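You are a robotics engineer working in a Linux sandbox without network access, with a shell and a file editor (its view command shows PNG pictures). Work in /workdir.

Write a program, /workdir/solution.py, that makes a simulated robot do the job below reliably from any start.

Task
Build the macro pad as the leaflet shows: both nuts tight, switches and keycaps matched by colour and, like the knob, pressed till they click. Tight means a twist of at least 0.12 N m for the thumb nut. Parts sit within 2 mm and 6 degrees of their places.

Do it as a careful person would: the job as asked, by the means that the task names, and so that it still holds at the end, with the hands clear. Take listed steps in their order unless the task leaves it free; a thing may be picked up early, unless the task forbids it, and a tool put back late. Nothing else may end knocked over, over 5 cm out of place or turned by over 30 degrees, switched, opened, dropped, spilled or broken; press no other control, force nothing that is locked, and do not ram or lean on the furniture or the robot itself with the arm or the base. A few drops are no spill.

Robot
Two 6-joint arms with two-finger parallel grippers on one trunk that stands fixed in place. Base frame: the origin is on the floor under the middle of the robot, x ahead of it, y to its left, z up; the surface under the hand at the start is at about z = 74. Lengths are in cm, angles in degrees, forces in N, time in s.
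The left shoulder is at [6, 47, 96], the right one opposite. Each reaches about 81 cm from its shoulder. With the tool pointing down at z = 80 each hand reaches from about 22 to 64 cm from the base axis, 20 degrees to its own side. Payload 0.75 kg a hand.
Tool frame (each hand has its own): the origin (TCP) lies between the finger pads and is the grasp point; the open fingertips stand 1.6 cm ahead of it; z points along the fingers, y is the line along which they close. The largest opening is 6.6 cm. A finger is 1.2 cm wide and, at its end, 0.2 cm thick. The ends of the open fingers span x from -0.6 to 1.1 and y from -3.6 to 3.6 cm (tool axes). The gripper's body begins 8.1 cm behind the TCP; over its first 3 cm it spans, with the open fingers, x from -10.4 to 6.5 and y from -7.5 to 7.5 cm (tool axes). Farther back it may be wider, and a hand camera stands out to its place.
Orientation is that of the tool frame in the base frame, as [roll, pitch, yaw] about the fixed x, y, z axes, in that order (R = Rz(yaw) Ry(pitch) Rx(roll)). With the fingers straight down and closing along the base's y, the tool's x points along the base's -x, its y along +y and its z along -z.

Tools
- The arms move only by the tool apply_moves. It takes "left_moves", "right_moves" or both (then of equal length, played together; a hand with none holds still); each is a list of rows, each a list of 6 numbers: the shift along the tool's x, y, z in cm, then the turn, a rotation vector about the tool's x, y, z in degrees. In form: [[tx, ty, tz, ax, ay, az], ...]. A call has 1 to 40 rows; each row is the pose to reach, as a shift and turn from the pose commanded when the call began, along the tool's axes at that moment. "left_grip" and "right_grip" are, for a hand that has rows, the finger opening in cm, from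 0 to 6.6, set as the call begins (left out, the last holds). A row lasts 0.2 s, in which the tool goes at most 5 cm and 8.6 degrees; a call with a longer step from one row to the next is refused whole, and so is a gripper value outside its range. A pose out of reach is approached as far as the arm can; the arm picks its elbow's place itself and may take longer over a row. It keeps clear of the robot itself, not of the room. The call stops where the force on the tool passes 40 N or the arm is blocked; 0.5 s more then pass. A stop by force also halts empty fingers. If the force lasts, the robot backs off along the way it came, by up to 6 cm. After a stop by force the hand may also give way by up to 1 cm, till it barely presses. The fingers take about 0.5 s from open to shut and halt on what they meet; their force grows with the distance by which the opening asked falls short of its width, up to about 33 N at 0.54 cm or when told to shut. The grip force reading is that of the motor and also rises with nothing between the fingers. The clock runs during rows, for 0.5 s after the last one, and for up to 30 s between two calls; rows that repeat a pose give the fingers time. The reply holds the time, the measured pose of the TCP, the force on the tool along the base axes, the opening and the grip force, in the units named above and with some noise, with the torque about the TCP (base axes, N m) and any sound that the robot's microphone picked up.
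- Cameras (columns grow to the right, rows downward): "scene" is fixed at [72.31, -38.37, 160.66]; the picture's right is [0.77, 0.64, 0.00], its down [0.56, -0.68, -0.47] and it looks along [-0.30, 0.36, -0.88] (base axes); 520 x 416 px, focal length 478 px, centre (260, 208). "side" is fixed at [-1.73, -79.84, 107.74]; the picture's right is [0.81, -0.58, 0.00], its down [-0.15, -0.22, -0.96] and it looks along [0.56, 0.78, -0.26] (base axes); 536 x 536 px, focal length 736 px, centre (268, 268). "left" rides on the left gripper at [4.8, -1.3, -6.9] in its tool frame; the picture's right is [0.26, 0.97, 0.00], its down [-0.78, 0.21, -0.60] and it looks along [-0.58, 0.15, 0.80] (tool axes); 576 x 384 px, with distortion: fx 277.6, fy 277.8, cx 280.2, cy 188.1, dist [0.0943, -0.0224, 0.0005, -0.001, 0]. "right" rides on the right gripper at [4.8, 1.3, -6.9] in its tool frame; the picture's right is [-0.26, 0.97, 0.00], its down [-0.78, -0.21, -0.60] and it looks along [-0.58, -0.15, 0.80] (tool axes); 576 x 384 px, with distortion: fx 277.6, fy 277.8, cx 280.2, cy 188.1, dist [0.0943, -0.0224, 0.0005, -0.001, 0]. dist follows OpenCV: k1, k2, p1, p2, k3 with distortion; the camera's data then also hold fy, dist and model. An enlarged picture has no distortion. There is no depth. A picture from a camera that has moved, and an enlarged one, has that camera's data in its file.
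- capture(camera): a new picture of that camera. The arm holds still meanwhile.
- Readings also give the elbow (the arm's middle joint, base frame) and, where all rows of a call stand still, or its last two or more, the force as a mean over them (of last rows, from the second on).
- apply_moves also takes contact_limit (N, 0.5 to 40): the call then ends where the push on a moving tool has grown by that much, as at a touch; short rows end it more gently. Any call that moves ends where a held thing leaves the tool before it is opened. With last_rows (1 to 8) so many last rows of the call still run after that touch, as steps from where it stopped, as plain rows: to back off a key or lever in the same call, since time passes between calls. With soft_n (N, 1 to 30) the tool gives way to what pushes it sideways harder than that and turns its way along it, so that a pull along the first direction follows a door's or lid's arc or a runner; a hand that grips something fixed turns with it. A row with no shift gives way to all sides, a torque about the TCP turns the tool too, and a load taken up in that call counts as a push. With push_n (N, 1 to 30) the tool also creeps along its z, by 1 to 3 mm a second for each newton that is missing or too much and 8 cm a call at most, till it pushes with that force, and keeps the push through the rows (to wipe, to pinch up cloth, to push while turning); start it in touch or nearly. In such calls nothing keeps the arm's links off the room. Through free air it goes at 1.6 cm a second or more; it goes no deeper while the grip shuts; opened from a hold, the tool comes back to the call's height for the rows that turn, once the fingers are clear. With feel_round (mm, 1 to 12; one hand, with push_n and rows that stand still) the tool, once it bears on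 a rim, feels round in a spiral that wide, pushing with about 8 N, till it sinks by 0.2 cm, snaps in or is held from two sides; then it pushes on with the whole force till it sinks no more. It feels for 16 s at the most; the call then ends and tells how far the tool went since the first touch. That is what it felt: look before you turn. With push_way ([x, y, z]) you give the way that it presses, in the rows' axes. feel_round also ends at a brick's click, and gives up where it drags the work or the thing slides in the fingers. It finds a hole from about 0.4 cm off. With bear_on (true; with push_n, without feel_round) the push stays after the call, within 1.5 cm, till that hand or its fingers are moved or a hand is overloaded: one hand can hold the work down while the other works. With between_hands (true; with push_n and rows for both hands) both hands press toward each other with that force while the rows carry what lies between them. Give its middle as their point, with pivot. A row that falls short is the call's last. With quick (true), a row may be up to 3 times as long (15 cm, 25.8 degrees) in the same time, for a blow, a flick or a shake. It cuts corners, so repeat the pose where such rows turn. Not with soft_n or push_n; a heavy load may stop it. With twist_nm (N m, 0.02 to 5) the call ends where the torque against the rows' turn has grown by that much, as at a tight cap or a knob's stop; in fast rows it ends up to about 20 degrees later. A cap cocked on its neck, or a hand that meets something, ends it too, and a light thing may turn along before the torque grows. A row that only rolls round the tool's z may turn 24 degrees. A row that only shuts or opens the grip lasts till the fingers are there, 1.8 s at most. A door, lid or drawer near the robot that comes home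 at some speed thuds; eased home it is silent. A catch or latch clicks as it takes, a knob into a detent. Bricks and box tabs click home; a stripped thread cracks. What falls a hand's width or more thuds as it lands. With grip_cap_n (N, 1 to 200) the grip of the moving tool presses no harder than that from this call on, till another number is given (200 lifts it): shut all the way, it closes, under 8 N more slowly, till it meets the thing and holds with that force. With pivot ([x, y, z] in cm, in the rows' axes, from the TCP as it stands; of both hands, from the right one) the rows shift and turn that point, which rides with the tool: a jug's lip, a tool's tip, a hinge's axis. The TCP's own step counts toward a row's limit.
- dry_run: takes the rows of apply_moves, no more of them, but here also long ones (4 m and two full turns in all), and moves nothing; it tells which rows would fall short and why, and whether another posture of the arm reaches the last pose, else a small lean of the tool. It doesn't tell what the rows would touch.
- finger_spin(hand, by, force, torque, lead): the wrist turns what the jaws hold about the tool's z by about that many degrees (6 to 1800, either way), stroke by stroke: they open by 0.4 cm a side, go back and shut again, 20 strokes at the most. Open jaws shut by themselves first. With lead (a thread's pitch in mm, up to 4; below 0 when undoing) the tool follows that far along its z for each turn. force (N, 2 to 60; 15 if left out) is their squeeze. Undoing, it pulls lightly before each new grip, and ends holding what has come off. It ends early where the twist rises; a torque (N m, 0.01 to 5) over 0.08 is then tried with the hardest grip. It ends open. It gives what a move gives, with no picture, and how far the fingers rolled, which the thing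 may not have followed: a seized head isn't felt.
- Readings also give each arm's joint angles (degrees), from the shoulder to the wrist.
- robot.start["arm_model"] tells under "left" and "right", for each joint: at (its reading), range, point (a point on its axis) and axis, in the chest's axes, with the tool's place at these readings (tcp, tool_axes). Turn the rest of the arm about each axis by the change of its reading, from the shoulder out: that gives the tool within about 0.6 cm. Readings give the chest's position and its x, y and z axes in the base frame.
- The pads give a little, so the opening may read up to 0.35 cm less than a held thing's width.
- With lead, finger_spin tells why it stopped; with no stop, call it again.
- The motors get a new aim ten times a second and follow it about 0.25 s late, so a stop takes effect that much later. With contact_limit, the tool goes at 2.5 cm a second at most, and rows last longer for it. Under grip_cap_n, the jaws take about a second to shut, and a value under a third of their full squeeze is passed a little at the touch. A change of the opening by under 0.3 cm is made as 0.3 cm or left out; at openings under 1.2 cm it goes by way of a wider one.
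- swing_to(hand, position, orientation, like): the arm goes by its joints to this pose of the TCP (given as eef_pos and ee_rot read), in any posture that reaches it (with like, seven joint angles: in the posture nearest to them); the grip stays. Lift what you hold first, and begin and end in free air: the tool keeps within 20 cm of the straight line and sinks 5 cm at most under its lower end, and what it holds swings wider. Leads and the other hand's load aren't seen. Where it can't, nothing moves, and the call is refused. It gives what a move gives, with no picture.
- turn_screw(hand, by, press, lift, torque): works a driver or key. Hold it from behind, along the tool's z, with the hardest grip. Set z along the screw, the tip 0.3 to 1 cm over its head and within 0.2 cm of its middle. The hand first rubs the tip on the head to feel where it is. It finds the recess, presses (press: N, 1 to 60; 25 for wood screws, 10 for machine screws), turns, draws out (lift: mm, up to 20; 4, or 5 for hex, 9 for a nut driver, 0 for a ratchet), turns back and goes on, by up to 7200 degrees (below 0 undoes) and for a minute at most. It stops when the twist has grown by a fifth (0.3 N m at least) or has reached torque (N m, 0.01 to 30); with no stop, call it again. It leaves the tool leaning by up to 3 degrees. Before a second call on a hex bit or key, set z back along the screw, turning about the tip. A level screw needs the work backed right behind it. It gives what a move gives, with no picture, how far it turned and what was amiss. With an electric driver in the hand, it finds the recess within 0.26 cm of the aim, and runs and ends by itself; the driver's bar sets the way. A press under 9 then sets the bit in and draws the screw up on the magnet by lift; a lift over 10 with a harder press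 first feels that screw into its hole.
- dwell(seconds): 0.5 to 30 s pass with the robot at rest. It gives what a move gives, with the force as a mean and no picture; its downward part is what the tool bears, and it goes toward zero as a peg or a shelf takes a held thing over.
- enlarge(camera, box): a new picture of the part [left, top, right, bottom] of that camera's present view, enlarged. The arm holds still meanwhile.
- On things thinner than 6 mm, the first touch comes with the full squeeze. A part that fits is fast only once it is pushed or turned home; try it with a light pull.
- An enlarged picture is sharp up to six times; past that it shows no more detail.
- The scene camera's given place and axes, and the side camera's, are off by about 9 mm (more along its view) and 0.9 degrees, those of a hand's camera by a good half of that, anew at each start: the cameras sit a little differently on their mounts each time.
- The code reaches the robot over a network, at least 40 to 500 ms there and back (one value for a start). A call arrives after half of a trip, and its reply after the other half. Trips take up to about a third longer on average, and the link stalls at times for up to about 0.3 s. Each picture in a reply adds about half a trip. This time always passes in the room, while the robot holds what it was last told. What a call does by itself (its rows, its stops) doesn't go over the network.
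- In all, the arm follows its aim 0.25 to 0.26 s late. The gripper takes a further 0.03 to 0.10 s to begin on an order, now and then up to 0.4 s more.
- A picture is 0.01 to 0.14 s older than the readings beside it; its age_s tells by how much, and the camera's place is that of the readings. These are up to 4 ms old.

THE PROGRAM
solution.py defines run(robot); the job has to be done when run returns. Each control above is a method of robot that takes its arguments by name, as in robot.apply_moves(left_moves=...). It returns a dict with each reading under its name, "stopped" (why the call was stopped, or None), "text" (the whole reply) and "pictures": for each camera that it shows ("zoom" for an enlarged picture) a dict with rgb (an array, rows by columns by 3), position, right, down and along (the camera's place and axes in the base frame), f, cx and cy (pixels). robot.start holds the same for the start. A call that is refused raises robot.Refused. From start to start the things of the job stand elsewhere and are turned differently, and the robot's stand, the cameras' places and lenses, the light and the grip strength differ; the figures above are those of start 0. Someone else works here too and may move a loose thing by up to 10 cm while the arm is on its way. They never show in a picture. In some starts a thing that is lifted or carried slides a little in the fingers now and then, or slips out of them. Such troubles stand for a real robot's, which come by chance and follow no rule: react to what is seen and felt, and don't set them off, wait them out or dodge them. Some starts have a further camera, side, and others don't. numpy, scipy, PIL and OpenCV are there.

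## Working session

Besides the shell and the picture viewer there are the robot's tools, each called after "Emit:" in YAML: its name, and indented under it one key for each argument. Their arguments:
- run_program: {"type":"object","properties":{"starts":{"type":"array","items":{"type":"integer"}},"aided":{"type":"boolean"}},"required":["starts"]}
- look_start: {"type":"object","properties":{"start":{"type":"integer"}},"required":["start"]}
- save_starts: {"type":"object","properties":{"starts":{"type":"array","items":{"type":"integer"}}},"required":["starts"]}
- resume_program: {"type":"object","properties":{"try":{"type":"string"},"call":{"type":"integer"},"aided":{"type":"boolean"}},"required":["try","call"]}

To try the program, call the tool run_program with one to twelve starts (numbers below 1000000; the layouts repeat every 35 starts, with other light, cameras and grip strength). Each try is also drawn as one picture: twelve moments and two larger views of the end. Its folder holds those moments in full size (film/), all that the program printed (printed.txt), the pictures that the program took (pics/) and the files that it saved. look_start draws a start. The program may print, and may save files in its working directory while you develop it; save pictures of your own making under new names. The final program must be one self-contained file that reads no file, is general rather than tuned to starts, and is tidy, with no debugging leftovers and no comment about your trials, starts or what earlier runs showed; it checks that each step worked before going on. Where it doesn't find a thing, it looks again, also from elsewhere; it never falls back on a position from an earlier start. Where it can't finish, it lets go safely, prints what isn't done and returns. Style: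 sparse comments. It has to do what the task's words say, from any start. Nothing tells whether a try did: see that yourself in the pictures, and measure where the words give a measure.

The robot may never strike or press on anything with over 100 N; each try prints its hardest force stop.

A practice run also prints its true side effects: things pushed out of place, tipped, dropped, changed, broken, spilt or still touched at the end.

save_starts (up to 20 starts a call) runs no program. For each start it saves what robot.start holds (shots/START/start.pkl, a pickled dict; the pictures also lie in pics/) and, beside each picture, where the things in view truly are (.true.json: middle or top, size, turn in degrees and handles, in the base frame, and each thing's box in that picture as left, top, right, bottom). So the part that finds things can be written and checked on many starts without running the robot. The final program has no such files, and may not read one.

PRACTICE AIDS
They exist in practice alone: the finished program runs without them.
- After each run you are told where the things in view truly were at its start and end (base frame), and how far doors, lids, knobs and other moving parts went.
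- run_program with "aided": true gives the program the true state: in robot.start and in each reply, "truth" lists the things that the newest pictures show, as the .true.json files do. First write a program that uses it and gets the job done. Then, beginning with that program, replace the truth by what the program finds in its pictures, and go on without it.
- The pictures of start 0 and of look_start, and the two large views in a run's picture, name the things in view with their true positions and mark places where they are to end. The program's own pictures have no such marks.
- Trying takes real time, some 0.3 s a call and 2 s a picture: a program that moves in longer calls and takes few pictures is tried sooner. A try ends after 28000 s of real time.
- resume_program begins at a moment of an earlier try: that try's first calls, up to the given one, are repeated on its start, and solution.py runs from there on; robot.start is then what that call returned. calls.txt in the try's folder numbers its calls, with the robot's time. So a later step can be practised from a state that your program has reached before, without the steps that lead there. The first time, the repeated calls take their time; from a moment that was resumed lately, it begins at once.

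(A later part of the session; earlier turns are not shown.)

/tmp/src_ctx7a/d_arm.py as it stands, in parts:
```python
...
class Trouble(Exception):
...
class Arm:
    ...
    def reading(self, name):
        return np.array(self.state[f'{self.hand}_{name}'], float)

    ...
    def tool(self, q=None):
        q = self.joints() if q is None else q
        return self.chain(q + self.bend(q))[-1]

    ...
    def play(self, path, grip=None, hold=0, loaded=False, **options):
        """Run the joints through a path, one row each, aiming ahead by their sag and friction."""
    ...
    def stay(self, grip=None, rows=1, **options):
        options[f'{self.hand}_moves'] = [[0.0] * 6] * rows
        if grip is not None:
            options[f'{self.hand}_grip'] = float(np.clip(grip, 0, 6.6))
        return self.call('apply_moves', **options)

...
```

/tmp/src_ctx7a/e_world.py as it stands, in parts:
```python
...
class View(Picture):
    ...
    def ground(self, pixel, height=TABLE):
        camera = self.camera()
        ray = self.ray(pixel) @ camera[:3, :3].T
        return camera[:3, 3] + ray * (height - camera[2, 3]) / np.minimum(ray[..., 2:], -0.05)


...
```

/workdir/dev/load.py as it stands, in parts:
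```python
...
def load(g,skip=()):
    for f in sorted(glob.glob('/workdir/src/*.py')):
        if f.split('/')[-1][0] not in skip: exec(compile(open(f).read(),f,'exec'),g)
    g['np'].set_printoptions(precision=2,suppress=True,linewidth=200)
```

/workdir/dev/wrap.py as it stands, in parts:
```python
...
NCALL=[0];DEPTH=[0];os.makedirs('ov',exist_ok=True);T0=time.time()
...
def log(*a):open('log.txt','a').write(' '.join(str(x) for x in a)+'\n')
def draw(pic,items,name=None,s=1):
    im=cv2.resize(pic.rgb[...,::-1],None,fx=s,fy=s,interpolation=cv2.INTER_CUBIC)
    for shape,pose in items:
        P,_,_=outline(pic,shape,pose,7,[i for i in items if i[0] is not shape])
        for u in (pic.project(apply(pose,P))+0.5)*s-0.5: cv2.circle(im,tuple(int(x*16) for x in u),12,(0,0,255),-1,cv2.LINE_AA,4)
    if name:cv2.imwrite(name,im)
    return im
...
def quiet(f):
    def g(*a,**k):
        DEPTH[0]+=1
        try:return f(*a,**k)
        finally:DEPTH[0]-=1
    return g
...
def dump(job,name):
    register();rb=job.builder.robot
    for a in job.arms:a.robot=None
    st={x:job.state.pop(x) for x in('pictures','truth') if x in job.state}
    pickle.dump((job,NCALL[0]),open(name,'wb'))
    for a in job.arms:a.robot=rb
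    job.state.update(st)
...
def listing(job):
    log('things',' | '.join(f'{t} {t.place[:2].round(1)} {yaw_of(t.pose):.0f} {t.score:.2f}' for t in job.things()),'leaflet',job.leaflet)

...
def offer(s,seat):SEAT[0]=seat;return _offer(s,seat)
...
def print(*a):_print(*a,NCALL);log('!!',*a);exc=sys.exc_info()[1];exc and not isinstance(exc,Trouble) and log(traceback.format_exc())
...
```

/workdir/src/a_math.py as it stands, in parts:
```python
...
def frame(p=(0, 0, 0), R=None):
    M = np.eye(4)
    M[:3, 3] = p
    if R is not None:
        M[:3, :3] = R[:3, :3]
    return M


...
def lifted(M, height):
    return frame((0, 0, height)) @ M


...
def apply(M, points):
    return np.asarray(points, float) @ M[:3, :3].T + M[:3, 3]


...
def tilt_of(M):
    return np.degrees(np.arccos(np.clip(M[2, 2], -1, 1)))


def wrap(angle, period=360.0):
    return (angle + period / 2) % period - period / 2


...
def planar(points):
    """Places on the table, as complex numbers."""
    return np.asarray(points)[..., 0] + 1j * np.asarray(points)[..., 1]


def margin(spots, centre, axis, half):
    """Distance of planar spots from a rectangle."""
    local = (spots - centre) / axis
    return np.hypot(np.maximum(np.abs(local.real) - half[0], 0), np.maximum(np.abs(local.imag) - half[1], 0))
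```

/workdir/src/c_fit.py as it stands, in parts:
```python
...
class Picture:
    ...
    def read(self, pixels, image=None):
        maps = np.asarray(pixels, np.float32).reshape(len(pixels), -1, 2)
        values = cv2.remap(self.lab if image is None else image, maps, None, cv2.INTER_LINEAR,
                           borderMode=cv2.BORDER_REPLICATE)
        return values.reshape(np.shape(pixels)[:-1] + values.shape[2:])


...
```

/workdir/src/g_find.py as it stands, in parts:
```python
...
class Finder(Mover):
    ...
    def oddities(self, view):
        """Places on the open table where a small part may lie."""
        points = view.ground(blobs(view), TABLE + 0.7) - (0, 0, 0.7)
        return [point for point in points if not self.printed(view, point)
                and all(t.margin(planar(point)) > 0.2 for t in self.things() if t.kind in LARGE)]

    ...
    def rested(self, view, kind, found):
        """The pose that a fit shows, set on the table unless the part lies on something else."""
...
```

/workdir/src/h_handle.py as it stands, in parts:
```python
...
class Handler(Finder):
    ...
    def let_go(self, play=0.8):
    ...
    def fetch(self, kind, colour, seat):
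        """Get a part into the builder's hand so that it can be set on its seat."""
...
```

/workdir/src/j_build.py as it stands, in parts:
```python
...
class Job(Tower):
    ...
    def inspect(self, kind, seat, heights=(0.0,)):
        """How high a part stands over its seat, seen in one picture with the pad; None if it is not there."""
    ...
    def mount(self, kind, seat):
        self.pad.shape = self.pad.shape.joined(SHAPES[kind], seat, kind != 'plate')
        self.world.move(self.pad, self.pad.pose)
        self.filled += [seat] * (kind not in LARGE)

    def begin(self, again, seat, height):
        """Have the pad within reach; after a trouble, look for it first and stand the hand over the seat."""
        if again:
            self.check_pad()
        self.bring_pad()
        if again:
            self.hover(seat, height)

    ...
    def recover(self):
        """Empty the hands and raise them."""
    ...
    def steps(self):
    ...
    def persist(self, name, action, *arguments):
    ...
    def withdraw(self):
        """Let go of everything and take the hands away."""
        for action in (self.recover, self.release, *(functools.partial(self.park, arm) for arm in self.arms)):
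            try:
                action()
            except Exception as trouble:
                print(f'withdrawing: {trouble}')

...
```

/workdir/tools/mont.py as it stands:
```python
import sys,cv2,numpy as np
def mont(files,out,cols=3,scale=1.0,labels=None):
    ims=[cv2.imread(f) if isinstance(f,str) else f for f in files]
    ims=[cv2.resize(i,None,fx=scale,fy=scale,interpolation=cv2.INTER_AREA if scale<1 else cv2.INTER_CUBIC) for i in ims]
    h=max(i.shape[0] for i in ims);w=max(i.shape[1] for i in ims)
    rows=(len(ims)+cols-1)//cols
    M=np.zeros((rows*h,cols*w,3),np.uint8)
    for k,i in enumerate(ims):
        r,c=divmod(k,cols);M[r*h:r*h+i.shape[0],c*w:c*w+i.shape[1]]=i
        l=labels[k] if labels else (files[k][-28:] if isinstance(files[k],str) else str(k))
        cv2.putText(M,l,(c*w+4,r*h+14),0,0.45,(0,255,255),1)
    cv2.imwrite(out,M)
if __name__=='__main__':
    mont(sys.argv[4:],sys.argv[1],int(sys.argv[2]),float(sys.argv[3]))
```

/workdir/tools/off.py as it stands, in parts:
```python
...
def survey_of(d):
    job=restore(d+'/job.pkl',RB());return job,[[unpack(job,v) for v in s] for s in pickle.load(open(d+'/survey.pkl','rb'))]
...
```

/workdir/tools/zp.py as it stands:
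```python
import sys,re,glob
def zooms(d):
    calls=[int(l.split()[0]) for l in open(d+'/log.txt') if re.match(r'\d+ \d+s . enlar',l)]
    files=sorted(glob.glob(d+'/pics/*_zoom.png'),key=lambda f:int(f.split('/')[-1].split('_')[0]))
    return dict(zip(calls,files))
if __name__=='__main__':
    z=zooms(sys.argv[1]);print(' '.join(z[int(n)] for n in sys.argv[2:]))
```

```bash
cd /workdir && cat src/j_build.py; cat dev/driver.py dev/wrap.py
```

```text
# ---------------------------------------------------------------- building the pad

ORDER = ('yellow', 'orange', 'red', 'pink', 'purple', 'blue', 'green')
# Height of a part's foot when home; above that: where it first meets the pad, counts as entered, and comes to rest.
FITS = {'board': (FLOOR, 0.6, 0.3, 0.0), 'plate': (RIM, 1.5, 0.45, 0.0), 'nut': (DECK, 1.0, 0.7, 0.5),
        'switch': (RIM, 0.5, 0.27, 0.15), 'cap': (RIM + 1.15, 0.35, 0.235, 0.12), 'knob': (FLOOR + 1.27, 1.3, 0.6, 0.12)}
TOPS = {'switch': 1.15, 'cap': 1.15, 'knob': 1.55}
STROKE, TIGHT = (140, -115), 0.175
PROBES = np.r_[0, 0, 0.08 * HEADINGS[[0, 8, 4, 12]], 0.15 * HEADINGS[[2, 10, 6, 14]]]


class Job(Tower):
    def offer(self, seat):
        """Enter the held part into its seat."""
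        arm, thing = self.builder, self.held
        _, entry, entered, rest = FITS[thing.kind]
        home = self.placings(thing.kind, thing.grasp, seat)[0]
        for attempt, probe in enumerate(PROBES):
            if attempt % 4 == 0:
                above = lifted(self.pad.pose @ home @ inv(thing.grasp), entry + 3)
                asides = [(x, y, 0) for y in (7.5, -8.5) for x in (0, 3, -3)] * (thing.kind in LARGE)
                self.travel(arm, next((above @ frame(p) for p in asides if self.usable(arm, above @ frame(p))), above))
                if not self.gauge():
                    raise Trouble(f'the {thing} lies askew in the fingers')
                if not self.sight_pad(View(arm, apply(self.pad.pose, home[:3, 3]), 24 if thing.kind in LARGE else 12)):
                    raise Trouble('the pad is not where it was')
                if thing.kind in LARGE:
                    check(arm.slide(above))
            pose, point = frame((probe.real, probe.imag, 0)) @ self.pad.pose @ home @ inv(thing.grasp), thing.grasp[:3, 3]
            check(arm.slide(lifted(pose, entry + 0.35), pace=1.0))
            arm.settle(lifted(pose, entry + 0.3), point, 0.08)
            # The fingertips meet the plate before a switch is fully in.
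            hold = apply(inv(thing.grasp), (PAD_X, 0, TIP_Z))[2]
            enough = np.clip(entry + 0.08 - hold, entered, 0.35) if thing.kind == 'switch' else entered
            if arm.sink(lifted(pose, rest - 0.15), point) + rest - 0.15 < enough:
                return
        raise Trouble(f'the {thing} does not enter its place')

    def hover(self, seat, height):
        """Stand the empty hand over a seat, its fingers closing across the rows of keys."""
        grasp = inv(tips(height * UP))
        pose = self.pad.pose @ self.placings('cap', grasp, seat)[0] @ inv(grasp)
        self.travel(self.builder, lifted(pose, 3.5), 3.0)
        return inv(self.pad.pose) @ pose

    def judge(self, view, base, kind, seat, heights):
        spread = (0.2, 0.2, 0.3, 5, 5, 3) if kind in LARGE else (0.03, 0.03, 0.5, 2, 2, 2)
        found = max((fit(view, SHAPES[kind], base @ lifted(seat, h), spread, 0.15, [(self.pad.shape, base)], spacing=3)
                     for h in heights), key=lambda f: f.score)
        return found.score, gap(base @ seat, found.pose)

    def inspect(self, kind, seat, heights=(0.0,)):
        """How high a part stands over its seat, seen in one picture with the pad; None if it is not there."""
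        view = View(self.builder, apply(self.pad.pose, seat[:3, 3] + 0.5 * UP), 22 if kind in LARGE else 11)
        pad = self.sight_pad(view, blockers=[(SHAPES[kind], view.local(self.pad.pose @ lifted(seat, heights[-1] / 2)))])
        if pad is None:
            raise Trouble('the pad is not where it was')
        score, off = self.judge(view, pad.pose, kind, seat, heights)
        if kind == 'switch':
            score = (score + self.judge(view, pad.pose, 'stem', seat @ step(off), (0,))[0]) / 2
        elif kind == 'cap':
            score = (score + 0.9 - self.judge(view, pad.pose, 'stem', lifted(seat, -TOPS['switch']), (0,))[0]) / 2
        square_in = norm(off[:2]) < 0.16 and off[2] > -0.25 and norm(off[3:5]) < (2.5 if kind in LARGE else 6)
        return off[2] if square_in and score > (0.42 if kind in ROUND else 0.52) else None

    def mount(self, kind, seat):
        self.pad.shape = self.pad.shape.joined(SHAPES[kind], seat, kind != 'plate')
        self.world.move(self.pad, self.pad.pose)
        self.filled += [seat] * (kind not in LARGE)

    def begin(self, again, seat, height):
        """Have the pad within reach; after a trouble, look for it first and stand the hand over the seat."""
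        if again:
            self.check_pad()
        self.bring_pad()
        if again:
            self.hover(seat, height)

    def lay(self, again, kind):
        arm, seat = self.builder, frame(FITS[kind][0] * UP)
        self.begin(again, seat, 4)
        height = self.inspect(kind, seat) if again else None
        if height is None or height > 0.3:
            thing = self.fetch(kind, None, seat)
            self.hints.append(thing.spot)
            self.offer(seat)
            self.let_go(0.7)
            self.loose.append(thing)
            check(arm.slide(lifted(arm.tool(), 4)))
            height = self.inspect(kind, seat)
            if height is None or height > 0.3:
                raise Trouble(f'the {kind} does not lie flat in its place')
        self.loose = [t for t in self.loose if t.kind != kind]
        self.mount(kind, seat)
        self.stage += 1

    def stroke(self, seat, height):
        """Grip the nut and turn it clockwise for one stroke; whether it is tight."""
        arm, centre = self.builder, apply(self.pad.pose, seat[:3, 3] + (max(height, 0) + 0.35) * UP)

        def at(angle, above=0.0):
            return tips(centre + above * UP, arm.bearing(centre) + angle)

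        def angle_now():
            return wrap(yaw_of(arm.tool() @ DOWN) - arm.bearing(centre))

        if arm.tool()[2, 3] > at(0, 1.5)[2, 3]:
            self.travel(arm, at(STROKE[0], 2), 2.8)
            check(arm.slide(at(STROKE[0], 0.3), pace=0.6))
        else:
            way_back = STROKE[0] - angle_now()
            check(arm.follow([arm.solve(at(STROKE[0] - way_back * (1 - s), 0.2)) for s in easing(way_back / 18)], quick=True))
        arm.settle(at(STROKE[0], 0.2), side=0.13, height=0.3)
        arm.sink(at(STROKE[0]), near=0.15)
        arm.stay(0, 2)
        if abs(arm.reading('width') - HOLDS['nut'][1]) > 0.22:
            raise Trouble('the nut is not between the fingers')
        guard = {'twist_nm': 0.12} if height < 0.22 else {}
        reply = arm.play([arm.solve(at(a)) for a in np.linspace(*STROKE, 34)[1:]], loaded=True, **guard)
        twists = [0.0, 0.0]
        if arm.reading('width') > 1 and (reply['stopped'] or height < 0.1 and arm.reading('ft_torque')[2] > 0.11):
            for angle in np.arange(angle_now(), -163, -5)[1:9]:
                check(arm.play([arm.solve(at(angle))], hold=2, loaded=True))
                twists.append(arm.reading('ft_torque')[2])
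                if sorted(twists)[-2] > TIGHT + 0.04:
                    break
        arm.stay(2.8, 2)
        return np.mean(sorted(twists)[-2:]) > TIGHT

    def screw(self, again, end):
        arm, seat, heights = self.builder, frame((*STUDS[end], DECK)), (0, 0.25, 0.5, 0.75)
        self.begin(again, seat, 1)
        if not again or self.inspect('nut', seat, heights) is None:
            self.fetch('nut', None, seat)
            self.offer(seat)
            self.let_go(1.0)
        tight = False
        for _ in range(8):
            height = self.inspect('nut', seat, heights)
            if height is None:
                self.hints.append(planar(apply(self.pad.pose, seat[:3, 3])))
                raise Trouble('the nut is not on its stud')
            if tight and height < 0.14:
                self.nuts[end] = True
                return self.mount('nut', seat)
            tight = any(self.stroke(seat, height - 0.057 * k) for k in range(3))
            check(arm.slide(lifted(arm.tool(), 3.5)))
        raise Trouble('the nut does not run down')

    def bear(self, limit):
        """Bear down harder and harder till it clicks."""
        arm, top = self.builder, self.builder.tool()[2, 3]
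        for _ in range(10):
            if arm.clicked or arm.reading('wrist_force')[2] > limit or top - arm.tool()[2, 3] > 0.6 or arm.lean(5)['stopped']:
                break

    def press(self, pose):
        """Press a part home with the fingertips on its top."""
        arm = self.builder
        check(arm.slide(lifted(pose, 0.8), pace=1.0, grip=0.65))
        arm.settle(lifted(pose, 0.7), side=0.08)
        arm.sink(lifted(pose, -0.3))
        self.bear(32)
        arm.play([arm.joints()])
        check(arm.slide(lifted(pose, 1.5), pace=1.0))

    def click(self, again, kind, colour, place):
        arm, seat, heights = self.builder, frame((*place, FITS[kind][0])), (0, 0.2, 0.4)
        self.begin(again, seat, TOPS[kind])
        if not again or self.inspect(kind, seat, heights) is None:
            self.fetch(kind, colour, seat)
            arm.clicked = False
            self.offer(seat)
            if kind != 'switch':
                self.bear(15)
            self.let_go()
        for presses in range(4):
            on_top = self.hover(seat, TOPS[kind])
            height = self.inspect(kind, seat, heights)
            if height is None:
                self.hints.append(planar(apply(self.pad.pose, seat[:3, 3])))
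                raise Trouble(f'the {kind} is not in its place')
            if height < 0.2 and (arm.clicked or presses > 1):
                return self.mount(kind, seat)
            self.press(lifted(self.pad.pose @ on_top, height))
        raise Trouble(f'the {kind} does not click home')

    def recover(self):
        """Empty the hands and raise them."""
        thing, arm = self.held, self.holder
        if thing is not None and arm.reading('width') < 0.6:
            self.held = None
            self.world.move(thing, arm.tool() @ thing.grasp)
            self.loose += [thing] * (thing.kind in LARGE)
            self.hints.append(thing.spot)
        for arm in self.arms:
            if not arm.parked:
                arm.play([arm.joints()])
                if self.held is None and arm.reading('width') < 2.5:
                    arm.stay(2.6, 2)
                arm.slide(lifted(arm.tool(), np.clip(TABLE + 9 - arm.tool()[2, 3], 0.5, 4)), pace=1.0)
        if self.held is not None:
            goal = self.free_pose(self.holder, thing, thing.grasp)
            if goal is None:
                raise Trouble(f'there is no room to put the {thing} down')
            self.put_down(goal)

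    def steps(self):
        yield 'finding the parts', self.find_all
        yield 'the board', self.lay, 'board'
        yield 'the plate', self.lay, 'plate'
        for end in (0, 1):
            yield f'nut {end + 1}', self.screw, end
        for kind in ('switch', 'cap'):
            for colour in ORDER:
                yield f'the {colour} {kind}', self.click, kind, colour, SEATS[colour]
        yield 'the knob', self.click, 'knob', None, ENCODER

    def persist(self, name, action, *arguments):
        self.builder.clicked = False
        for attempt in range(8):
            try:
                if attempt:
                    self.recover()
                action(attempt > 0, *arguments)
                return True
            except Exception as trouble:
                print(f'{name}: {str(trouble).splitlines()[0][:90]}')
        return False

    def withdraw(self):
        """Let go of everything and take the hands away."""
        for action in (self.recover, self.release, *(functools.partial(self.park, arm) for arm in self.arms)):
            try:
                action()
            except Exception as trouble:
                print(f'withdrawing: {trouble}')

    def release(self):
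        if self.held is not None:
            arm = self.holder
            arm.sink(lifted(arm.tool(), -3))
            self.let_go()


def run(robot):
    job = Job(robot)
    steps = list(job.steps())
    while steps and job.persist(*steps[0]):
        steps.pop(0)
    job.withdraw()
    print('Not done: ' + ', '.join(step[0] for step in steps) if steps else 'The macro pad is built.')
import sys; sys.path.insert(0,'/workdir/dev')
from load import load; load(globals()); exec(open('/workdir/dev/wrap.py').read())
trace(Job,'take','put_down','tow','find_large','survey','offer','persist','recover','stroke','press')
def run(robot):
    drive(Job(robot))
# dev wrapper: logging, overlays, snapshots. exec after load(globals())
import pickle,os,re,time,types,traceback
NAMES={'macro pad case':'case','circuit board':'board','switch plate':'plate','thumb nut':'nut','pad switch':'switch','pad keycap':'cap'}
NCALL=[0];DEPTH=[0];os.makedirs('ov',exist_ok=True);T0=time.time()
CAP=[1900]
class Cap(BaseException):pass
def log(*a):open('log.txt','a').write(' '.join(str(x) for x in a)+'\n')
def draw(pic,items,name=None,s=1):
    im=cv2.resize(pic.rgb[...,::-1],None,fx=s,fy=s,interpolation=cv2.INTER_CUBIC)
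    for shape,pose in items:
        P,_,_=outline(pic,shape,pose,7,[i for i in items if i[0] is not shape])
        for u in (pic.project(apply(pose,P))+0.5)*s-0.5: cv2.circle(im,tuple(int(x*16) for x in u),12,(0,0,255),-1,cv2.LINE_AA,4)
    if name:cv2.imwrite(name,im)
    return im
def txt(r,h='left'):
    keep=[l for l in r['text'].split('\n') if not l.startswith(('left_','right_','chest','time')) and 'joints allow' not in l]
    return f"{r[h+'_eef_pos']} F{r[h+'_wrist_force']} Tz{r[h+'_ft_torque'][2]} w{r[h+'_width']} g{r[h+'_gripper_force']} "+' / '.join(k[:90] for k in keep)
_call=Arm.call
def call(s,name,**k):
    if NCALL[0]>CAP[0]:raise Cap()
    r=_call(s,name,**k);NCALL[0]+=1
    a=' '.join(f'{x}={y:.2f}' if isinstance(y,float) else f'{x}={y}' if not x.endswith('_moves') else f'{len(y)}r' for x,y in k.items()).replace(s.hand+'_','')
    log(f"{NCALL[0]} {s.state['time']:.0f}s {s.hand[0]} {name[:5]} {a}",'-> '+txt({**s.state,**r},s.hand) if name!='enlarge' else '')
    return r
Arm.call=call
def kind_of(shape):return next((k for k,v in SHAPES.items() if v is shape),'pad')
def hook(name):
    f=globals()[name]
    def g(pic,*a,**k):
        DEPTH[0]+=1
        try:r=f(pic,*a,**k)
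        finally:DEPTH[0]-=1
        if DEPTH[0]==0:
            if name=='identify':sh,best,P=SHAPES[r[0]],r[1],pic.local(frame(a[0]))
            else:sh,best,P=a[0],(r[0] if name=='search' else r),(a[1][0] if name=='search' else a[1])
            log('     ',name,kind_of(sh),round(best.score,2),best.count,gap(P,best.pose),tint_of(pic,r[0],best.pose) if name=='identify' and r[0] in PAINTED else '')
            pic.items={**getattr(pic,'items',{}),id(sh):(sh,best.pose)}
            if not hasattr(pic,'n'):pic.n=NCALL[0]
            draw(pic,list(pic.items.values()),f'ov/{pic.n}.jpg')
        return r
    globals()[name]=g
for n in('fit','search','identify'):hook(n)
def quiet(f):
    def g(*a,**k):
        DEPTH[0]+=1
        try:return f(*a,**k)
        finally:DEPTH[0]-=1
    return g
_efe=quiet(end_for_end)
def end_for_end(*a):
    r=_efe(*a);log('      ENDS',round(r,3));return r
Finder.scan=quiet(Finder.scan)
def trace(cls,*names,show=lambda r:r):
    for name in names:
        def make(f,name):
            def g(s,*a,**k):
                d=[str(x) if isinstance(x,(Thing,str,int,complex)) else x.hand if isinstance(x,Arm) else f'way({x.arm.hand} a{x.angle} l{x.lean} sl{x.slant:.0f} p{x.plain:d} o{x.opening:.1f} c{getattr(x,"cost",0):.1f} {None if x.goal is None else x.goal[:2,3]})' if isinstance(x,Way) else '' for x in a]
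                log('>>',name,*d,f'[{time.time()-T0:.0f}]');r=f(s,*a,**k);log('<<',name,r if isinstance(r,(bool,float,str,Thing,np.ndarray,np.bool_)) else '');return r
            return g
        setattr(cls,name,make(getattr(cls,name),name))
def register():
    m=sys.modules.setdefault('snap',types.ModuleType('snap'))
    for c in list(globals().values()):
        if isinstance(c,type) and c.__name__ in('Arm','World','Thing','Shape','View','Picture','Fit','Job','Way'):c.__module__='snap';setattr(m,c.__name__,c)
def dump(job,name):
    register();rb=job.builder.robot
    for a in job.arms:a.robot=None
    st={x:job.state.pop(x) for x in('pictures','truth') if x in job.state}
    pickle.dump((job,NCALL[0]),open(name,'wb'))
    for a in job.arms:a.robot=rb
    job.state.update(st)
def restore(name,robot):
    register();job,NCALL[0]=pickle.load(open(name,'rb'))
    for a in job.arms:a.robot=robot
    job.state.update(robot.start)
    for t in job.things()+[s[2] for s in job.world.sightings if s[2] is not None]:
        t.spread=PROPPED if t.spread[2]>1 else RESTING if np.array_equal(t.spread,RESTING) else t.spread
        if t is not job.pad:t.shape=SHAPES[t.kind]
        t.__dict__.setdefault('failures',[])
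    return job
def listing(job):
    log('things',' | '.join(f'{t} {t.place[:2].round(1)} {yaw_of(t.pose):.0f} {t.score:.2f}' for t in job.things()),'leaflet',job.leaflet)

_judge=quiet(Job.judge)
def judge(s,view,base,kind,seat,heights):
    r=_judge(s,view,base,kind,seat,heights);log('   INSPECT',kind,round(r[0],2),r[1],'clicked'*s.builder.clicked)
    draw(view,[(s.pad.shape,base),(SHAPES[kind],base@seat@step(r[1]))],f'ov/{NCALL[0]}.jpg');return r
Job.judge=judge
_offer=Job.offer;SEAT=[None]
def offer(s,seat):SEAT[0]=seat;return _offer(s,seat)
Job.offer=offer
_sp=Job.sight_pad
def sight_pad(s,view,*a,**k):
    r=_sp(s,view,*a,**k)
    if r and s.held is not None and s.held.kind not in LARGE and SEAT[0] is not None:
        b=view.blockers;view.blockers=b+[(s.held.shape,inv(view.arm.mount())@s.held.grasp)]
        e=_judge(s,view,r.pose,s.held.kind,SEAT[0],(0,.2,.4));view.blockers=b;log('      EMPTY',s.held.kind,round(e[0],2),e[1])
    return r
Job.sight_pad=sight_pad
_sink=Arm.sink
def sink(s,pose,point=(PAD_X,0,TIP_Z),**k):
    r=_sink(s,pose,point,**k);log('      sink',round(r,2),*s.miss(pose,point));return r
Arm.sink=sink
_print=print
def print(*a):_print(*a,NCALL);log('!!',*a);exc=sys.exc_info()[1];exc and not isinstance(exc,Trouble) and log(traceback.format_exc())
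def drive(job,first=0,last=99):
    try:
        for k,a in list(enumerate(job.steps()))[first:last]:
            if k:dump(job,f'{NCALL[0]}_s{k}.pkl')
            if not job.persist(*a):print('FAILED',a[0]);break
            if not k:listing(job)
        job.withdraw()
    except Cap:print('CAP')
    print('end cpu',round(time.process_time()),'real',round(time.time()-T0))

def pack(v):return dict(rgb=v.rgb,f=v.f,cx=v.c[0]+.5,cy=v.c[1]+.5,hand=v.arm.hand,q=v.q,opening=v.opening)
def unpack(job,d):
    v=View.__new__(View);Picture.__init__(v,d);v.arm=job.arms[d['hand']=='right'];v.q=d['q'];v.opening=d['opening']
    v.blockers=[(finger_shape(v.opening,0.06),inv(v.arm.mount()))];return v
```

```bash
cd /workdir && cat tools/off.py tools/show.sh tools/build.py dev/drops.py; cat dev/load.py; ls runs | tail -40
```

```text
import sys,glob,os;sys.path[:0]=['/workdir/dev','/workdir/tools']
from load import load;load(globals());os.chdir('/tmp');RAW={k:globals()[k] for k in('fit','search','identify','end_for_end')};exec(open('/workdir/dev/wrap.py').read());globals().update(RAW);os.chdir('/workdir');print=_print;log=lambda *a:None
from mont import mont
class RB:start={}
def survey_of(d):
    job=restore(d+'/job.pkl',RB());return job,[[unpack(job,v) for v in s] for s in pickle.load(open(d+'/survey.pkl','rb'))]
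import json
from zp import zooms
from PIL import Image
@functools.cache
def calls_of(d):
    return {int(l.split()[0]):l for l in open(d+'/log.txt') if re.match(r'\d+ \d+s ',l)},zooms(d)
def job_at(d,call):
    f=max((f for f in glob.glob(d+'/*_s*.pkl') if int(os.path.basename(f).split('_')[0])<=call),key=lambda f:int(os.path.basename(f).split('_')[0]))
    return restore(f,RB())
def view_of(d,call,job):
    L,z=calls_of(d);j=json.load(open(z[call].replace('.png','.json')));j['rgb']=np.array(Image.open(z[call]).convert('RGB'))
    arm=job.arms[L[call].split()[2]=='r'];cam=frame(j['position'],Rotation.from_matrix(np.c_[j['right'],j['down'],j['along']]).as_matrix())
    e=arm.errors;arm.errors=e*0;global LOWEST,HIGHEST;lo,hi=LOWEST,HIGHEST;LOWEST,HIGHEST=lo-99,hi+99;q=arm.solve(cam@inv(MOUNT[arm.hand]));LOWEST,HIGHEST=lo,hi;arm.errors=e
    k=max(c for c in L if c<call and ' w' in L[c] and L[c].split()[2]==arm.hand[0])
    return unpack(job,dict(j,hand=arm.hand,q=q,opening=float(re.search(r' w([-\d.]+)',L[k])[1])))
show () 
{ 
    awk -v a=$2 -v b=$3 '{if($1+0>0 && $2 ~ /s$/)n=$1} n>=a && n<=b' runs/$1/log.txt | cut -c1-210
}
import glob,re
s='\n\n\n'.join(open(f).read().strip('\n') for f in sorted(glob.glob('/workdir/src/*.py')))+'\n'
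assert 'log(' not in s.replace('np.log(','') and 'NCALL' not in s
compile(s,'solution.py','exec');open('/workdir/solution.py','w').write(s);print(len(s.splitlines()),'lines; longest',max(map(len,s.splitlines())))
def scatter(job,rng,things,target=None):
    for t in things:
        try:
            if t not in job.loose:continue
            way=job.choose(t,frame((0,0,RIM)) if target else None)
            if target and way.goal is not None:
                if job.take(t,way):job.put_down(way.goal)
                way=job.choose(t,frame((0,0,RIM)))
            if not job.take(t,way):continue
            arm=way.arm
            for _ in range(200):
                if target:p=apply(job.pad.pose,(rng.uniform(-5,5),rng.uniform(-2,2),rng.uniform(6.5,8)))
                else:
                    p=np.array([rng.uniform(27,48),rng.uniform(-25,35),TABLE+rng.uniform(3.5,7)])
                    if min(o.margin(planar(p)) for o in job.things()+[job.tray])<3.5:continue
                pose=tips(p,arm.bearing(p)+rng.uniform(-60,60),rng.choice([-35,-20,0,30,45,55]) if not target else rng.choice([-15,0,20]))
                if job.approachable(arm,pose):break
            else:continue
            job.travel(arm,pose);arm.stay(4,3);job.held=None
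            job.loose.append(Thing(t.kind,flat(*p[:2]),t.colour));job.loose[-1].dropped=True
            arm.slide(lifted(arm.tool(),3))
        except Trouble as e:
            print('trouble',t,e);job.recover()
def collect(job,spots=None):
    views=job.survey(spots or SURVEYS[0]);pts=[]
    for v in views:
        for px in blobs(v):
            p=v.ground(px,TABLE+.7)
            if any(t.kind in LARGE and t.margin(planar(p))<.2 for t in job.things()) or job.printed(v,p-(0,0,.7)) or p[1]<-38:continue
            if all(norm(p-o)>1.5 for o in pts):pts.append(p)
    close=[]
    for p in sorted(pts,key=lambda p:p[1]):
        arm=job.builder if p[1]>-1 else job.helper
        for yaw in(-40,40):
            v=job.view_from_above(arm,p,16,arm.bearing(p)+yaw,width=8)
            if v:close.append((p,pack(v)))
    return [pack(v) for v in views],close
import glob,sys
def load(g,skip=()):
    for f in sorted(glob.glob('/workdir/src/*.py')):
        if f.split('/')[-1][0] not in skip: exec(compile(open(f).read(),f,'exec'),g)
    g['np'].set_printoptions(precision=2,suppress=True,linewidth=200)
035_start76
035_start78
035_start79
035_start81
036_start82
036_start83
036_start84
036_start86
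037_start87
037_start88
037_start89
037_start90
037_start91
037_start92
037_start93
037_start94
037_start95
037_start96
038_start100
038_start101
038_start102
038_start103
038_start104
038_start116
038_start120
038_start97
038_start98
038_start99
039_start70
039_start76
039_start77
039_start78
039_start79
039_start82
039_start83
039_start84
039_start87
039_start88
039_start94
039_start98
```

```bash
cd /workdir && python - <<'E'
s=open('dev/wrap.py').read()
s=s.replace("""        t.__dict__.setdefault('failures',[])
""","""        t.__dict__.setdefault('failures',[])
    job.__dict__.setdefault('filled',[]);job.__dict__.setdefault('searches',0)
""")
s=s.replace("""def trace(cls""","""_stray=quiet(Finder.stray)
def stray(s,view,kind,colour,middle,radius,grain=0.06):
    r=_stray(s,view,kind,colour,middle,radius,grain);P=s.rested(view,kind,r)
    if r.score>0.4 or grain<0.07:log('      stray',colour,kind,round(r.score,2),apply(P,MIDDLE),'tilt',round(tilt_of(P)),'wide'*(grain>0.07))
    if grain<0.07 and (tilt_of(P)>8 or r.score<0.5):draw(view,[(SHAPES[kind],r.pose)],f'ov/{NCALL[0]}s.jpg')
    return r
Finder.stray=stray
def trace(cls""",1)
open('dev/wrap.py','w').write(s)
E
cat > dev/droptest.py <<'E'
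import sys; sys.path.insert(0,'/workdir/dev')
from load import load; load(globals()); exec(open('/workdir/dev/wrap.py').read())
trace(Job,'take','put_down','tow','find_large','survey','offer','persist','recover','press','hunt','locate')
DUE=[None];JOB=[None]
_follow=Arm.follow
def follow(s,path,**k):
    job=JOB[0]
    if DUE[0] is not None and job.held is not None and job.held.kind not in LARGE and SEAT[0] is not None and len(path)>12:
        P=[s.tool(q) for q in path];over=[job.pad.margin(planar(p[:3,3]))<0.1 for p in P]
        ks=[i for i in range(3,len(path)-1) if over[i]==DUE[0]] or [len(path)-2]
        i=int(RNG.choice(ks));DUE[0]=None;_follow(s,path[:i-1],**k);s.play(path[i-1:i+2],grip=s.reading('width')+1.2);s.stay(0,3)
        log('## DROP',job.held,P[i][:3,3],'over pad'*over[i]);dump(job,f'{NCALL[0]}_drop.pk');raise Trouble('injected drop')
    return _follow(s,path,**k)
Arm.follow=follow
def nut(job,again,end):
    arm,seat,heights=job.builder,frame((*STUDS[end],DECK)),(0,.25,.5,.75)
    job.begin(again,seat,1)
    if not again or job.inspect('nut',seat,heights) is None:
        job.fetch('nut',None,seat);job.offer(seat);job.let_go(1.0)
    h=job.inspect('nut',seat,heights)
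    if h is None:raise Trouble('nut not on stud')
    job.nuts[end]=True;job.mount('nut',lifted(seat,h))
def run(robot):
    global RNG
    job=JOB[0]=Job(robot);RNG=np.random.default_rng(int(abs(robot.start['left_eef_pos'][0])*1000))
    st=list(job.steps());st=st[:3]+[('nut',functools.partial(nut,job),0)]+st[5:9]+st[12:15]+st[19:]
    try:
        for k,a in enumerate(st):
            if k:dump(job,f'{NCALL[0]}_s{k}.pkl')
            SEAT[0]=None;DUE[0]=bool(RNG.random()<0.4) if k>2 and RNG.random()<0.8 else None
            n=NCALL[0];ok=job.persist(*a);log('== STEP',a[0],ok,NCALL[0]-n)
            if not ok:
                print('FAILED',a[0]);DUE[0]=None
                if k<3:break
                job.recover()
            if not k:listing(job)
        job.withdraw()
    except Cap:print('CAP')
    print('end cpu',round(time.process_time()),'real',round(time.time()-T0))
E
cp dev/droptest.py solution.py; rm -rf /tmp/src_ctx8a; cp -r src /tmp/src_ctx8a
cat > /tmp/t1.py <<'E'
exec(open('/workdir/tools/off.py').read())
job,S=survey_of('runs/037_start89');v=S[0][0]
print(v.ground(np.zeros((0,2)),74.7).shape)
v.lab[:]=50
print(job.oddities(v))
E
python /tmp/t1.py
```

```text
(0, 3)
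[]
```

Emit:
run_program:
  starts: [121,125,126,128,131,132,134,135,136,137,138,139]

```text
start 121: the program ran to its end; ended at 4367 s after 1901 calls; force stops 3, the hardest at 44 N; side effects: none; picture: runs/040_start121/film.png
truly, at the start (base frame, cm): macro pad case middle [43.8, 11.8, 75.6], turned -72.0 degrees; circuit board middle [37.6, 30.6, 76.3], turned 30.0 degrees; switch plate middle [49.6, 35.2, 75.5], turned -96.0 degrees; thumb nut middle [46.3, 24.4, 74.5], turned 32.0 degrees; thumb nut middle [30.0, 10.1, 74.5], turned -150.0 degrees; pad switch middle [31.9, -0.2, 74.8], turned -49.0 degrees; pad switch middle [37.5, -6.6, 74.8], turned 176.0 degrees; pad switch middle [42.6, -14.6, 74.8], turned 73.0 degrees; pad switch middle [38.2, -20.7, 74.8], turned -99.0 degrees; pad switch middle [40.7, -0.9, 74.8], turned -52.0 degrees; pad switch middle [36.9, -2.6, 74.8], turned -90.0 degrees; pad switch middle [43.3, -9.7, 74.8], turned -103.0 degrees; pad keycap middle [53.1, 12.6, 74.6], turned -134.0 degrees; pad keycap middle [45.3, -1.3, 74.6], turned 4.0 degrees; pad keycap middle [53.3, -9.4, 74.6], turned -123.0 degrees; pad keycap middle [49.3, -2.7, 74.6], turned 26.0 degrees
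truly, at the end (base frame, cm): macro pad case middle [41.8, 15.2, 75.6], turned -74.0 degrees; circuit board middle [42.1, 15.2, 76.5], turned -74.0 degrees; switch plate middle [41.9, 15.2, 76.0], turned -74.0 degrees; thumb nut middle [40.0, 21.3, 77.3], turned 22.0 degrees; thumb nut middle [34.3, 13.4, 74.5], turned -148.0 degrees; pad switch middle [31.9, -0.2, 74.8], turned -49.0 degrees; pad switch middle [42.3, 19.3, 76.6], turned 16.0 degrees; pad switch middle [24.8, 18.2, 74.8], turned -50.0 degrees; pad switch middle [38.2, -20.7, 74.8], turned -99.0 degrees; pad switch middle [43.8, 14.4, 76.6], turned -74.0 degrees; pad switch middle [36.9, -2.6, 74.8], turned -90.0 degrees; pad switch middle [27.0, 2.7, 74.8], turned -151.0 degrees; pad keycap middle [53.1, 12.6, 74.6], turned -134.0 degrees; pad keycap middle [43.8, 14.3, 77.7], turned 17.0 degrees; pad keycap middle [53.3, -9.4, 74.6], turned -123.0 degrees; pad keycap middle [49.3, -2.7, 74.6], turned 26.0 degrees
nut: can't multiply sequence by non-int of type 'numpy.bool' [166]
the yellow switch: can't multiply sequence by non-int of type 'numpy.bool' [230]
the orange switch: can't multiply sequence by non-int of type 'numpy.bool' [331]
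the orange switch: the switch cannot be got hold of [443]
the orange switch: the switch cannot be got hold of [516]
the orange switch: stopped in row 2 (left hand): the force on the tool passed its limit at 44 N (the readings [580]
the orange switch: the switch cannot be got hold of [683]
the orange switch: the switch cannot be got hold of [786]
the orange switch: the switch cannot be got hold of [920]
the orange switch: the switch cannot be got hold of [1022]
FAILED the orange switch [1022]
the red switch: can't multiply sequence by non-int of type 'numpy.bool' [1056]
the red switch: stopped in row 3 (left hand): the force on the tool passed its limit at 40 N (the readings [1139]
the pink switch: can't multiply sequence by non-int of type 'numpy.bool' [1243]
the pink switch: the switch cannot be got hold of [1337]
the pink switch: the switch cannot be got hold of [1441]
the pink switch: stopped in row 2 (left hand): the force on the tool passed its limit at 42 N (the readings [1503]
the pink switch: the switch cannot be got hold of [1615]
the pink switch: the switch cannot be got hold of [1719]
the pink switch: the switch cannot be got hold of [1798]
the pink switch: the switch cannot be got hold of [1860]
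FAILED the pink switch [1860]
CAP [1901]
end cpu 880 real 4682 [1901]

start 125: the program ran to its end; ended at 4787 s after 1901 calls; force stops 0; side effects: none; picture: runs/040_start125/film.png
truly, at the start (base frame, cm): macro pad case middle [49.0, 11.0, 75.6], turned -78.0 degrees; circuit board middle [33.7, 11.1, 75.3], turned 168.0 degrees; switch plate middle [51.0, 33.0, 75.5], turned -81.0 degrees; thumb nut middle [37.0, 21.8, 74.5], turned -137.0 degrees; thumb nut middle [36.3, 15.5, 74.5], turned -54.0 degrees; pad switch middle [34.2, 3.0, 74.8], turned -101.0 degrees; pad switch middle [19.6, 3.3, 74.8], turned -152.0 degrees; pad switch middle [32.0, -8.4, 74.8], turned 51.0 degrees; pad switch middle [28.7, -18.8, 74.8], turned -38.0 degrees; pad switch middle [37.9, 0.5, 74.8], turned 47.0 degrees; pad switch middle [39.9, -6.9, 74.8], turned -96.0 degrees; pad switch middle [36.4, -7.0, 74.8], turned -109.0 degrees; pad keycap middle [42.7, -2.5, 74.6], turned -119.0 degrees; pad keycap middle [47.3, -4.1, 74.6], turned -113.0 degrees; pad keycap middle [41.6, -13.8, 74.6], turned -121.0 degrees; pad keycap middle [56.8, -16.3, 74.6], turned 46.0 degrees
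truly, at the end (base frame, cm): macro pad case middle [45.9, 12.8, 75.6], turned -100.0 degrees; circuit board middle [46.2, 12.7, 76.5], turned -100.0 degrees; switch plate middle [45.9, 12.8, 76.0], turned -100.0 degrees; thumb nut middle [37.0, 21.8, 74.5], turned -137.0 degrees; thumb nut middle [47.0, 19.1, 77.3], turned -74.0 degrees; pad switch middle [34.2, 3.0, 74.8], turned -101.0 degrees; pad switch middle [26.3, 6.3, 74.7], turned 148.0 degrees; pad switch middle [32.0, -8.4, 74.8], turned 51.0 degrees; pad switch middle [28.7, -18.8, 74.8], turned -38.0 degrees; pad switch middle [47.2, 11.2, 76.6], turned -10.0 degrees; pad switch middle [39.9, -6.9, 74.8], turned -96.0 degrees; pad switch middle [32.7, 1.2, 74.7], turned -67.0 degrees; pad keycap middle [42.7, -2.5, 74.6], turned -119.0 degrees; pad keycap middle [47.3, -4.1, 74.6], turned -113.0 degrees; pad keycap middle [41.6, -13.8, 74.6], turned -121.0 degrees; pad keycap middle [56.8, -16.3, 74.6], turned 46.0 degrees
the yellow switch: can't multiply sequence by non-int of type 'numpy.bool' [277]
the orange switch: can't multiply sequence by non-int of type 'numpy.bool' [377]
the orange switch: the fingers do not get down beside the part [486]
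the orange switch: the fingers do not get down beside the part [606]
the orange switch: the switch cannot be got hold of [735]
the orange switch: the switch cannot be got hold of [807]
the orange switch: the switch cannot be got hold of [913]
the orange switch: the switch cannot be got hold of [1030]
the orange switch: the switch cannot be got hold of [1161]
FAILED the orange switch [1161]
the red switch: can't multiply sequence by non-int of type 'numpy.bool' [1197]
the red switch: the switch cannot be got hold of [1368]
the red switch: the switch cannot be got hold of [1441]
the red switch: the switch cannot be got hold of [1576]
the red switch: the switch cannot be got hold of [1727]
the red switch: the switch cannot be got hold of [1851]
CAP [1901]
end cpu 962 real 4831 [1901]

start 126: the program ran to its end; ended at 2729 s after 1472 calls; force stops 0; side effects: none; picture: runs/040_start126/film.png
truly, at the start (base frame, cm): macro pad case middle [47.0, 8.0, 75.6], turned -90.0 degrees; circuit board middle [36.0, 14.2, 75.9], turned -140.0 degrees; switch plate middle [48.9, 31.2, 75.5], turned -73.0 degrees; thumb nut middle [31.9, 14.0, 74.5], turned -48.0 degrees; thumb nut middle [34.4, 5.3, 74.5], turned -110.0 degrees; pad switch middle [38.3, -5.1, 74.8], turned -135.0 degrees; pad switch middle [21.1, 2.4, 74.8], turned -20.0 degrees; pad switch middle [45.0, -20.2, 74.8], turned 160.0 degrees; pad switch middle [29.2, -22.2, 74.8], turned -149.0 degrees; pad switch middle [54.4, 5.9, 74.8], turned -79.0 degrees; pad switch middle [45.4, -7.6, 74.8], turned -77.0 degrees; pad switch middle [40.3, -14.5, 74.8], turned -119.0 degrees; pad keycap middle [52.4, -4.6, 74.6], turned -62.0 degrees; pad keycap middle [42.5, -2.8, 74.6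], turned -100.0 degrees; pad keycap middle [38.1, -9.5, 74.6], turned -27.0 degrees; pad keycap middle [44.3, -12.7, 74.6], turned -120.0 degrees
truly, at the end (base frame, cm): macro pad case middle [45.4, 11.7, 75.6], turned -128.0 degrees; circuit board middle [45.7, 11.4, 76.5], turned -128.0 degrees; switch plate middle [45.4, 11.6, 76.0], turned -128.0 degrees; thumb nut middle [49.3, 16.7, 77.3], turned -41.0 degrees; thumb nut middle [34.9, 4.9, 74.5], turned -109.0 degrees; pad switch middle [38.3, -5.1, 74.8], turned -135.0 degrees; pad switch middle [32.2, 6.7, 74.7], turned 57.0 degrees; pad switch middle [41.8, 9.5, 76.6], turned 52.0 degrees; pad switch middle [29.2, -22.2, 74.8], turned -149.0 degrees; pad switch middle [45.9, 9.6, 76.6], turned -38.0 degrees; pad switch middle [45.4, -7.6, 74.8], turned -77.0 degrees; pad switch middle [47.5, 11.7, 76.6], turned -128.0 degrees; pad keycap middle [52.4, -4.6, 74.6], turned -62.0 degrees; pad keycap middle [45.9, 9.6, 77.5], turned -128.0 degrees; pad keycap middle [38.1, -9.5, 74.6], turned -27.0 degrees; pad keycap middle [36.8, 4.5, 74.8], turned 174.0 degrees
nut: can't multiply sequence by non-int of type 'numpy.bool' [242]
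the yellow switch: can't multiply sequence by non-int of type 'numpy.bool' [346]
the orange switch: can't multiply sequence by non-int of type 'numpy.bool' [443]
the red switch: can't multiply sequence by non-int of type 'numpy.bool' [527]
the red switch: the fingers do not get down beside the part [573]
the red switch: the switch cannot be got hold of [706]
the red switch: the left hand cannot reach [47.6 14.9 78.6] [736]
the red switch: the fingers do not get down beside the part [802]
the red switch: the left hand cannot reach [47.6 14.9 78.6] [841]
the red switch: the left hand cannot reach [47.3 14.8 78.8] [870]
the red switch: the fingers do not get down beside the part [982]
FAILED the red switch [982]
the yellow cap: can't multiply sequence by non-int of type 'numpy.bool' [1094]
the orange cap: can't multiply sequence by non-int of type 'numpy.bool' [1211]
the red cap: can't multiply sequence by non-int of type 'numpy.bool' [1295]
the red cap: the cap is not in its place [1304]
the knob: can't multiply sequence by non-int of type 'numpy.bool' [1372]
end cpu 349 real 2976 [1472]

start 128: the program ran to its end; ended at 2818 s after 1553 calls; force stops 6, the hardest at 49 N; side effects: none; picture: runs/040_start128/film.png
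truly, at the start (base frame, cm): macro pad case middle [51.9, 1.2, 75.6], turned 99.0 degrees; circuit board middle [32.3, 24.0, 76.0], turned 178.0 degrees; switch plate middle [46.5, 23.9, 75.5], turned -87.0 degrees; thumb nut middle [34.4, 12.0, 74.5], turned 114.0 degrees; thumb nut middle [28.4, 0.9, 74.5], turned 159.0 degrees; pad switch middle [34.7, -8.9, 74.8], turned 128.0 degrees; pad switch middle [22.8, -7.1, 74.8], turned 137.0 degrees; pad switch middle [22.5, -11.7, 74.8], turned 126.0 degrees; pad switch middle [37.7, -17.2, 74.8], turned 18.0 degrees; pad switch middle [35.9, 7.6, 74.8], turned -148.0 degrees; pad switch middle [42.3, -11.6, 74.8], turned -68.0 degrees; pad switch middle [36.8, -21.2, 74.8], turned -91.0 degrees; pad keycap middle [38.6, 0.3, 74.6], turned -102.0 degrees; pad keycap middle [46.7, -12.4, 74.6], turned -68.0 degrees; pad keycap middle [50.4, -18.9, 74.6], turned -101.0 degrees; pad keycap middle [36.8, -30.8, 74.6], turned -145.0 degrees
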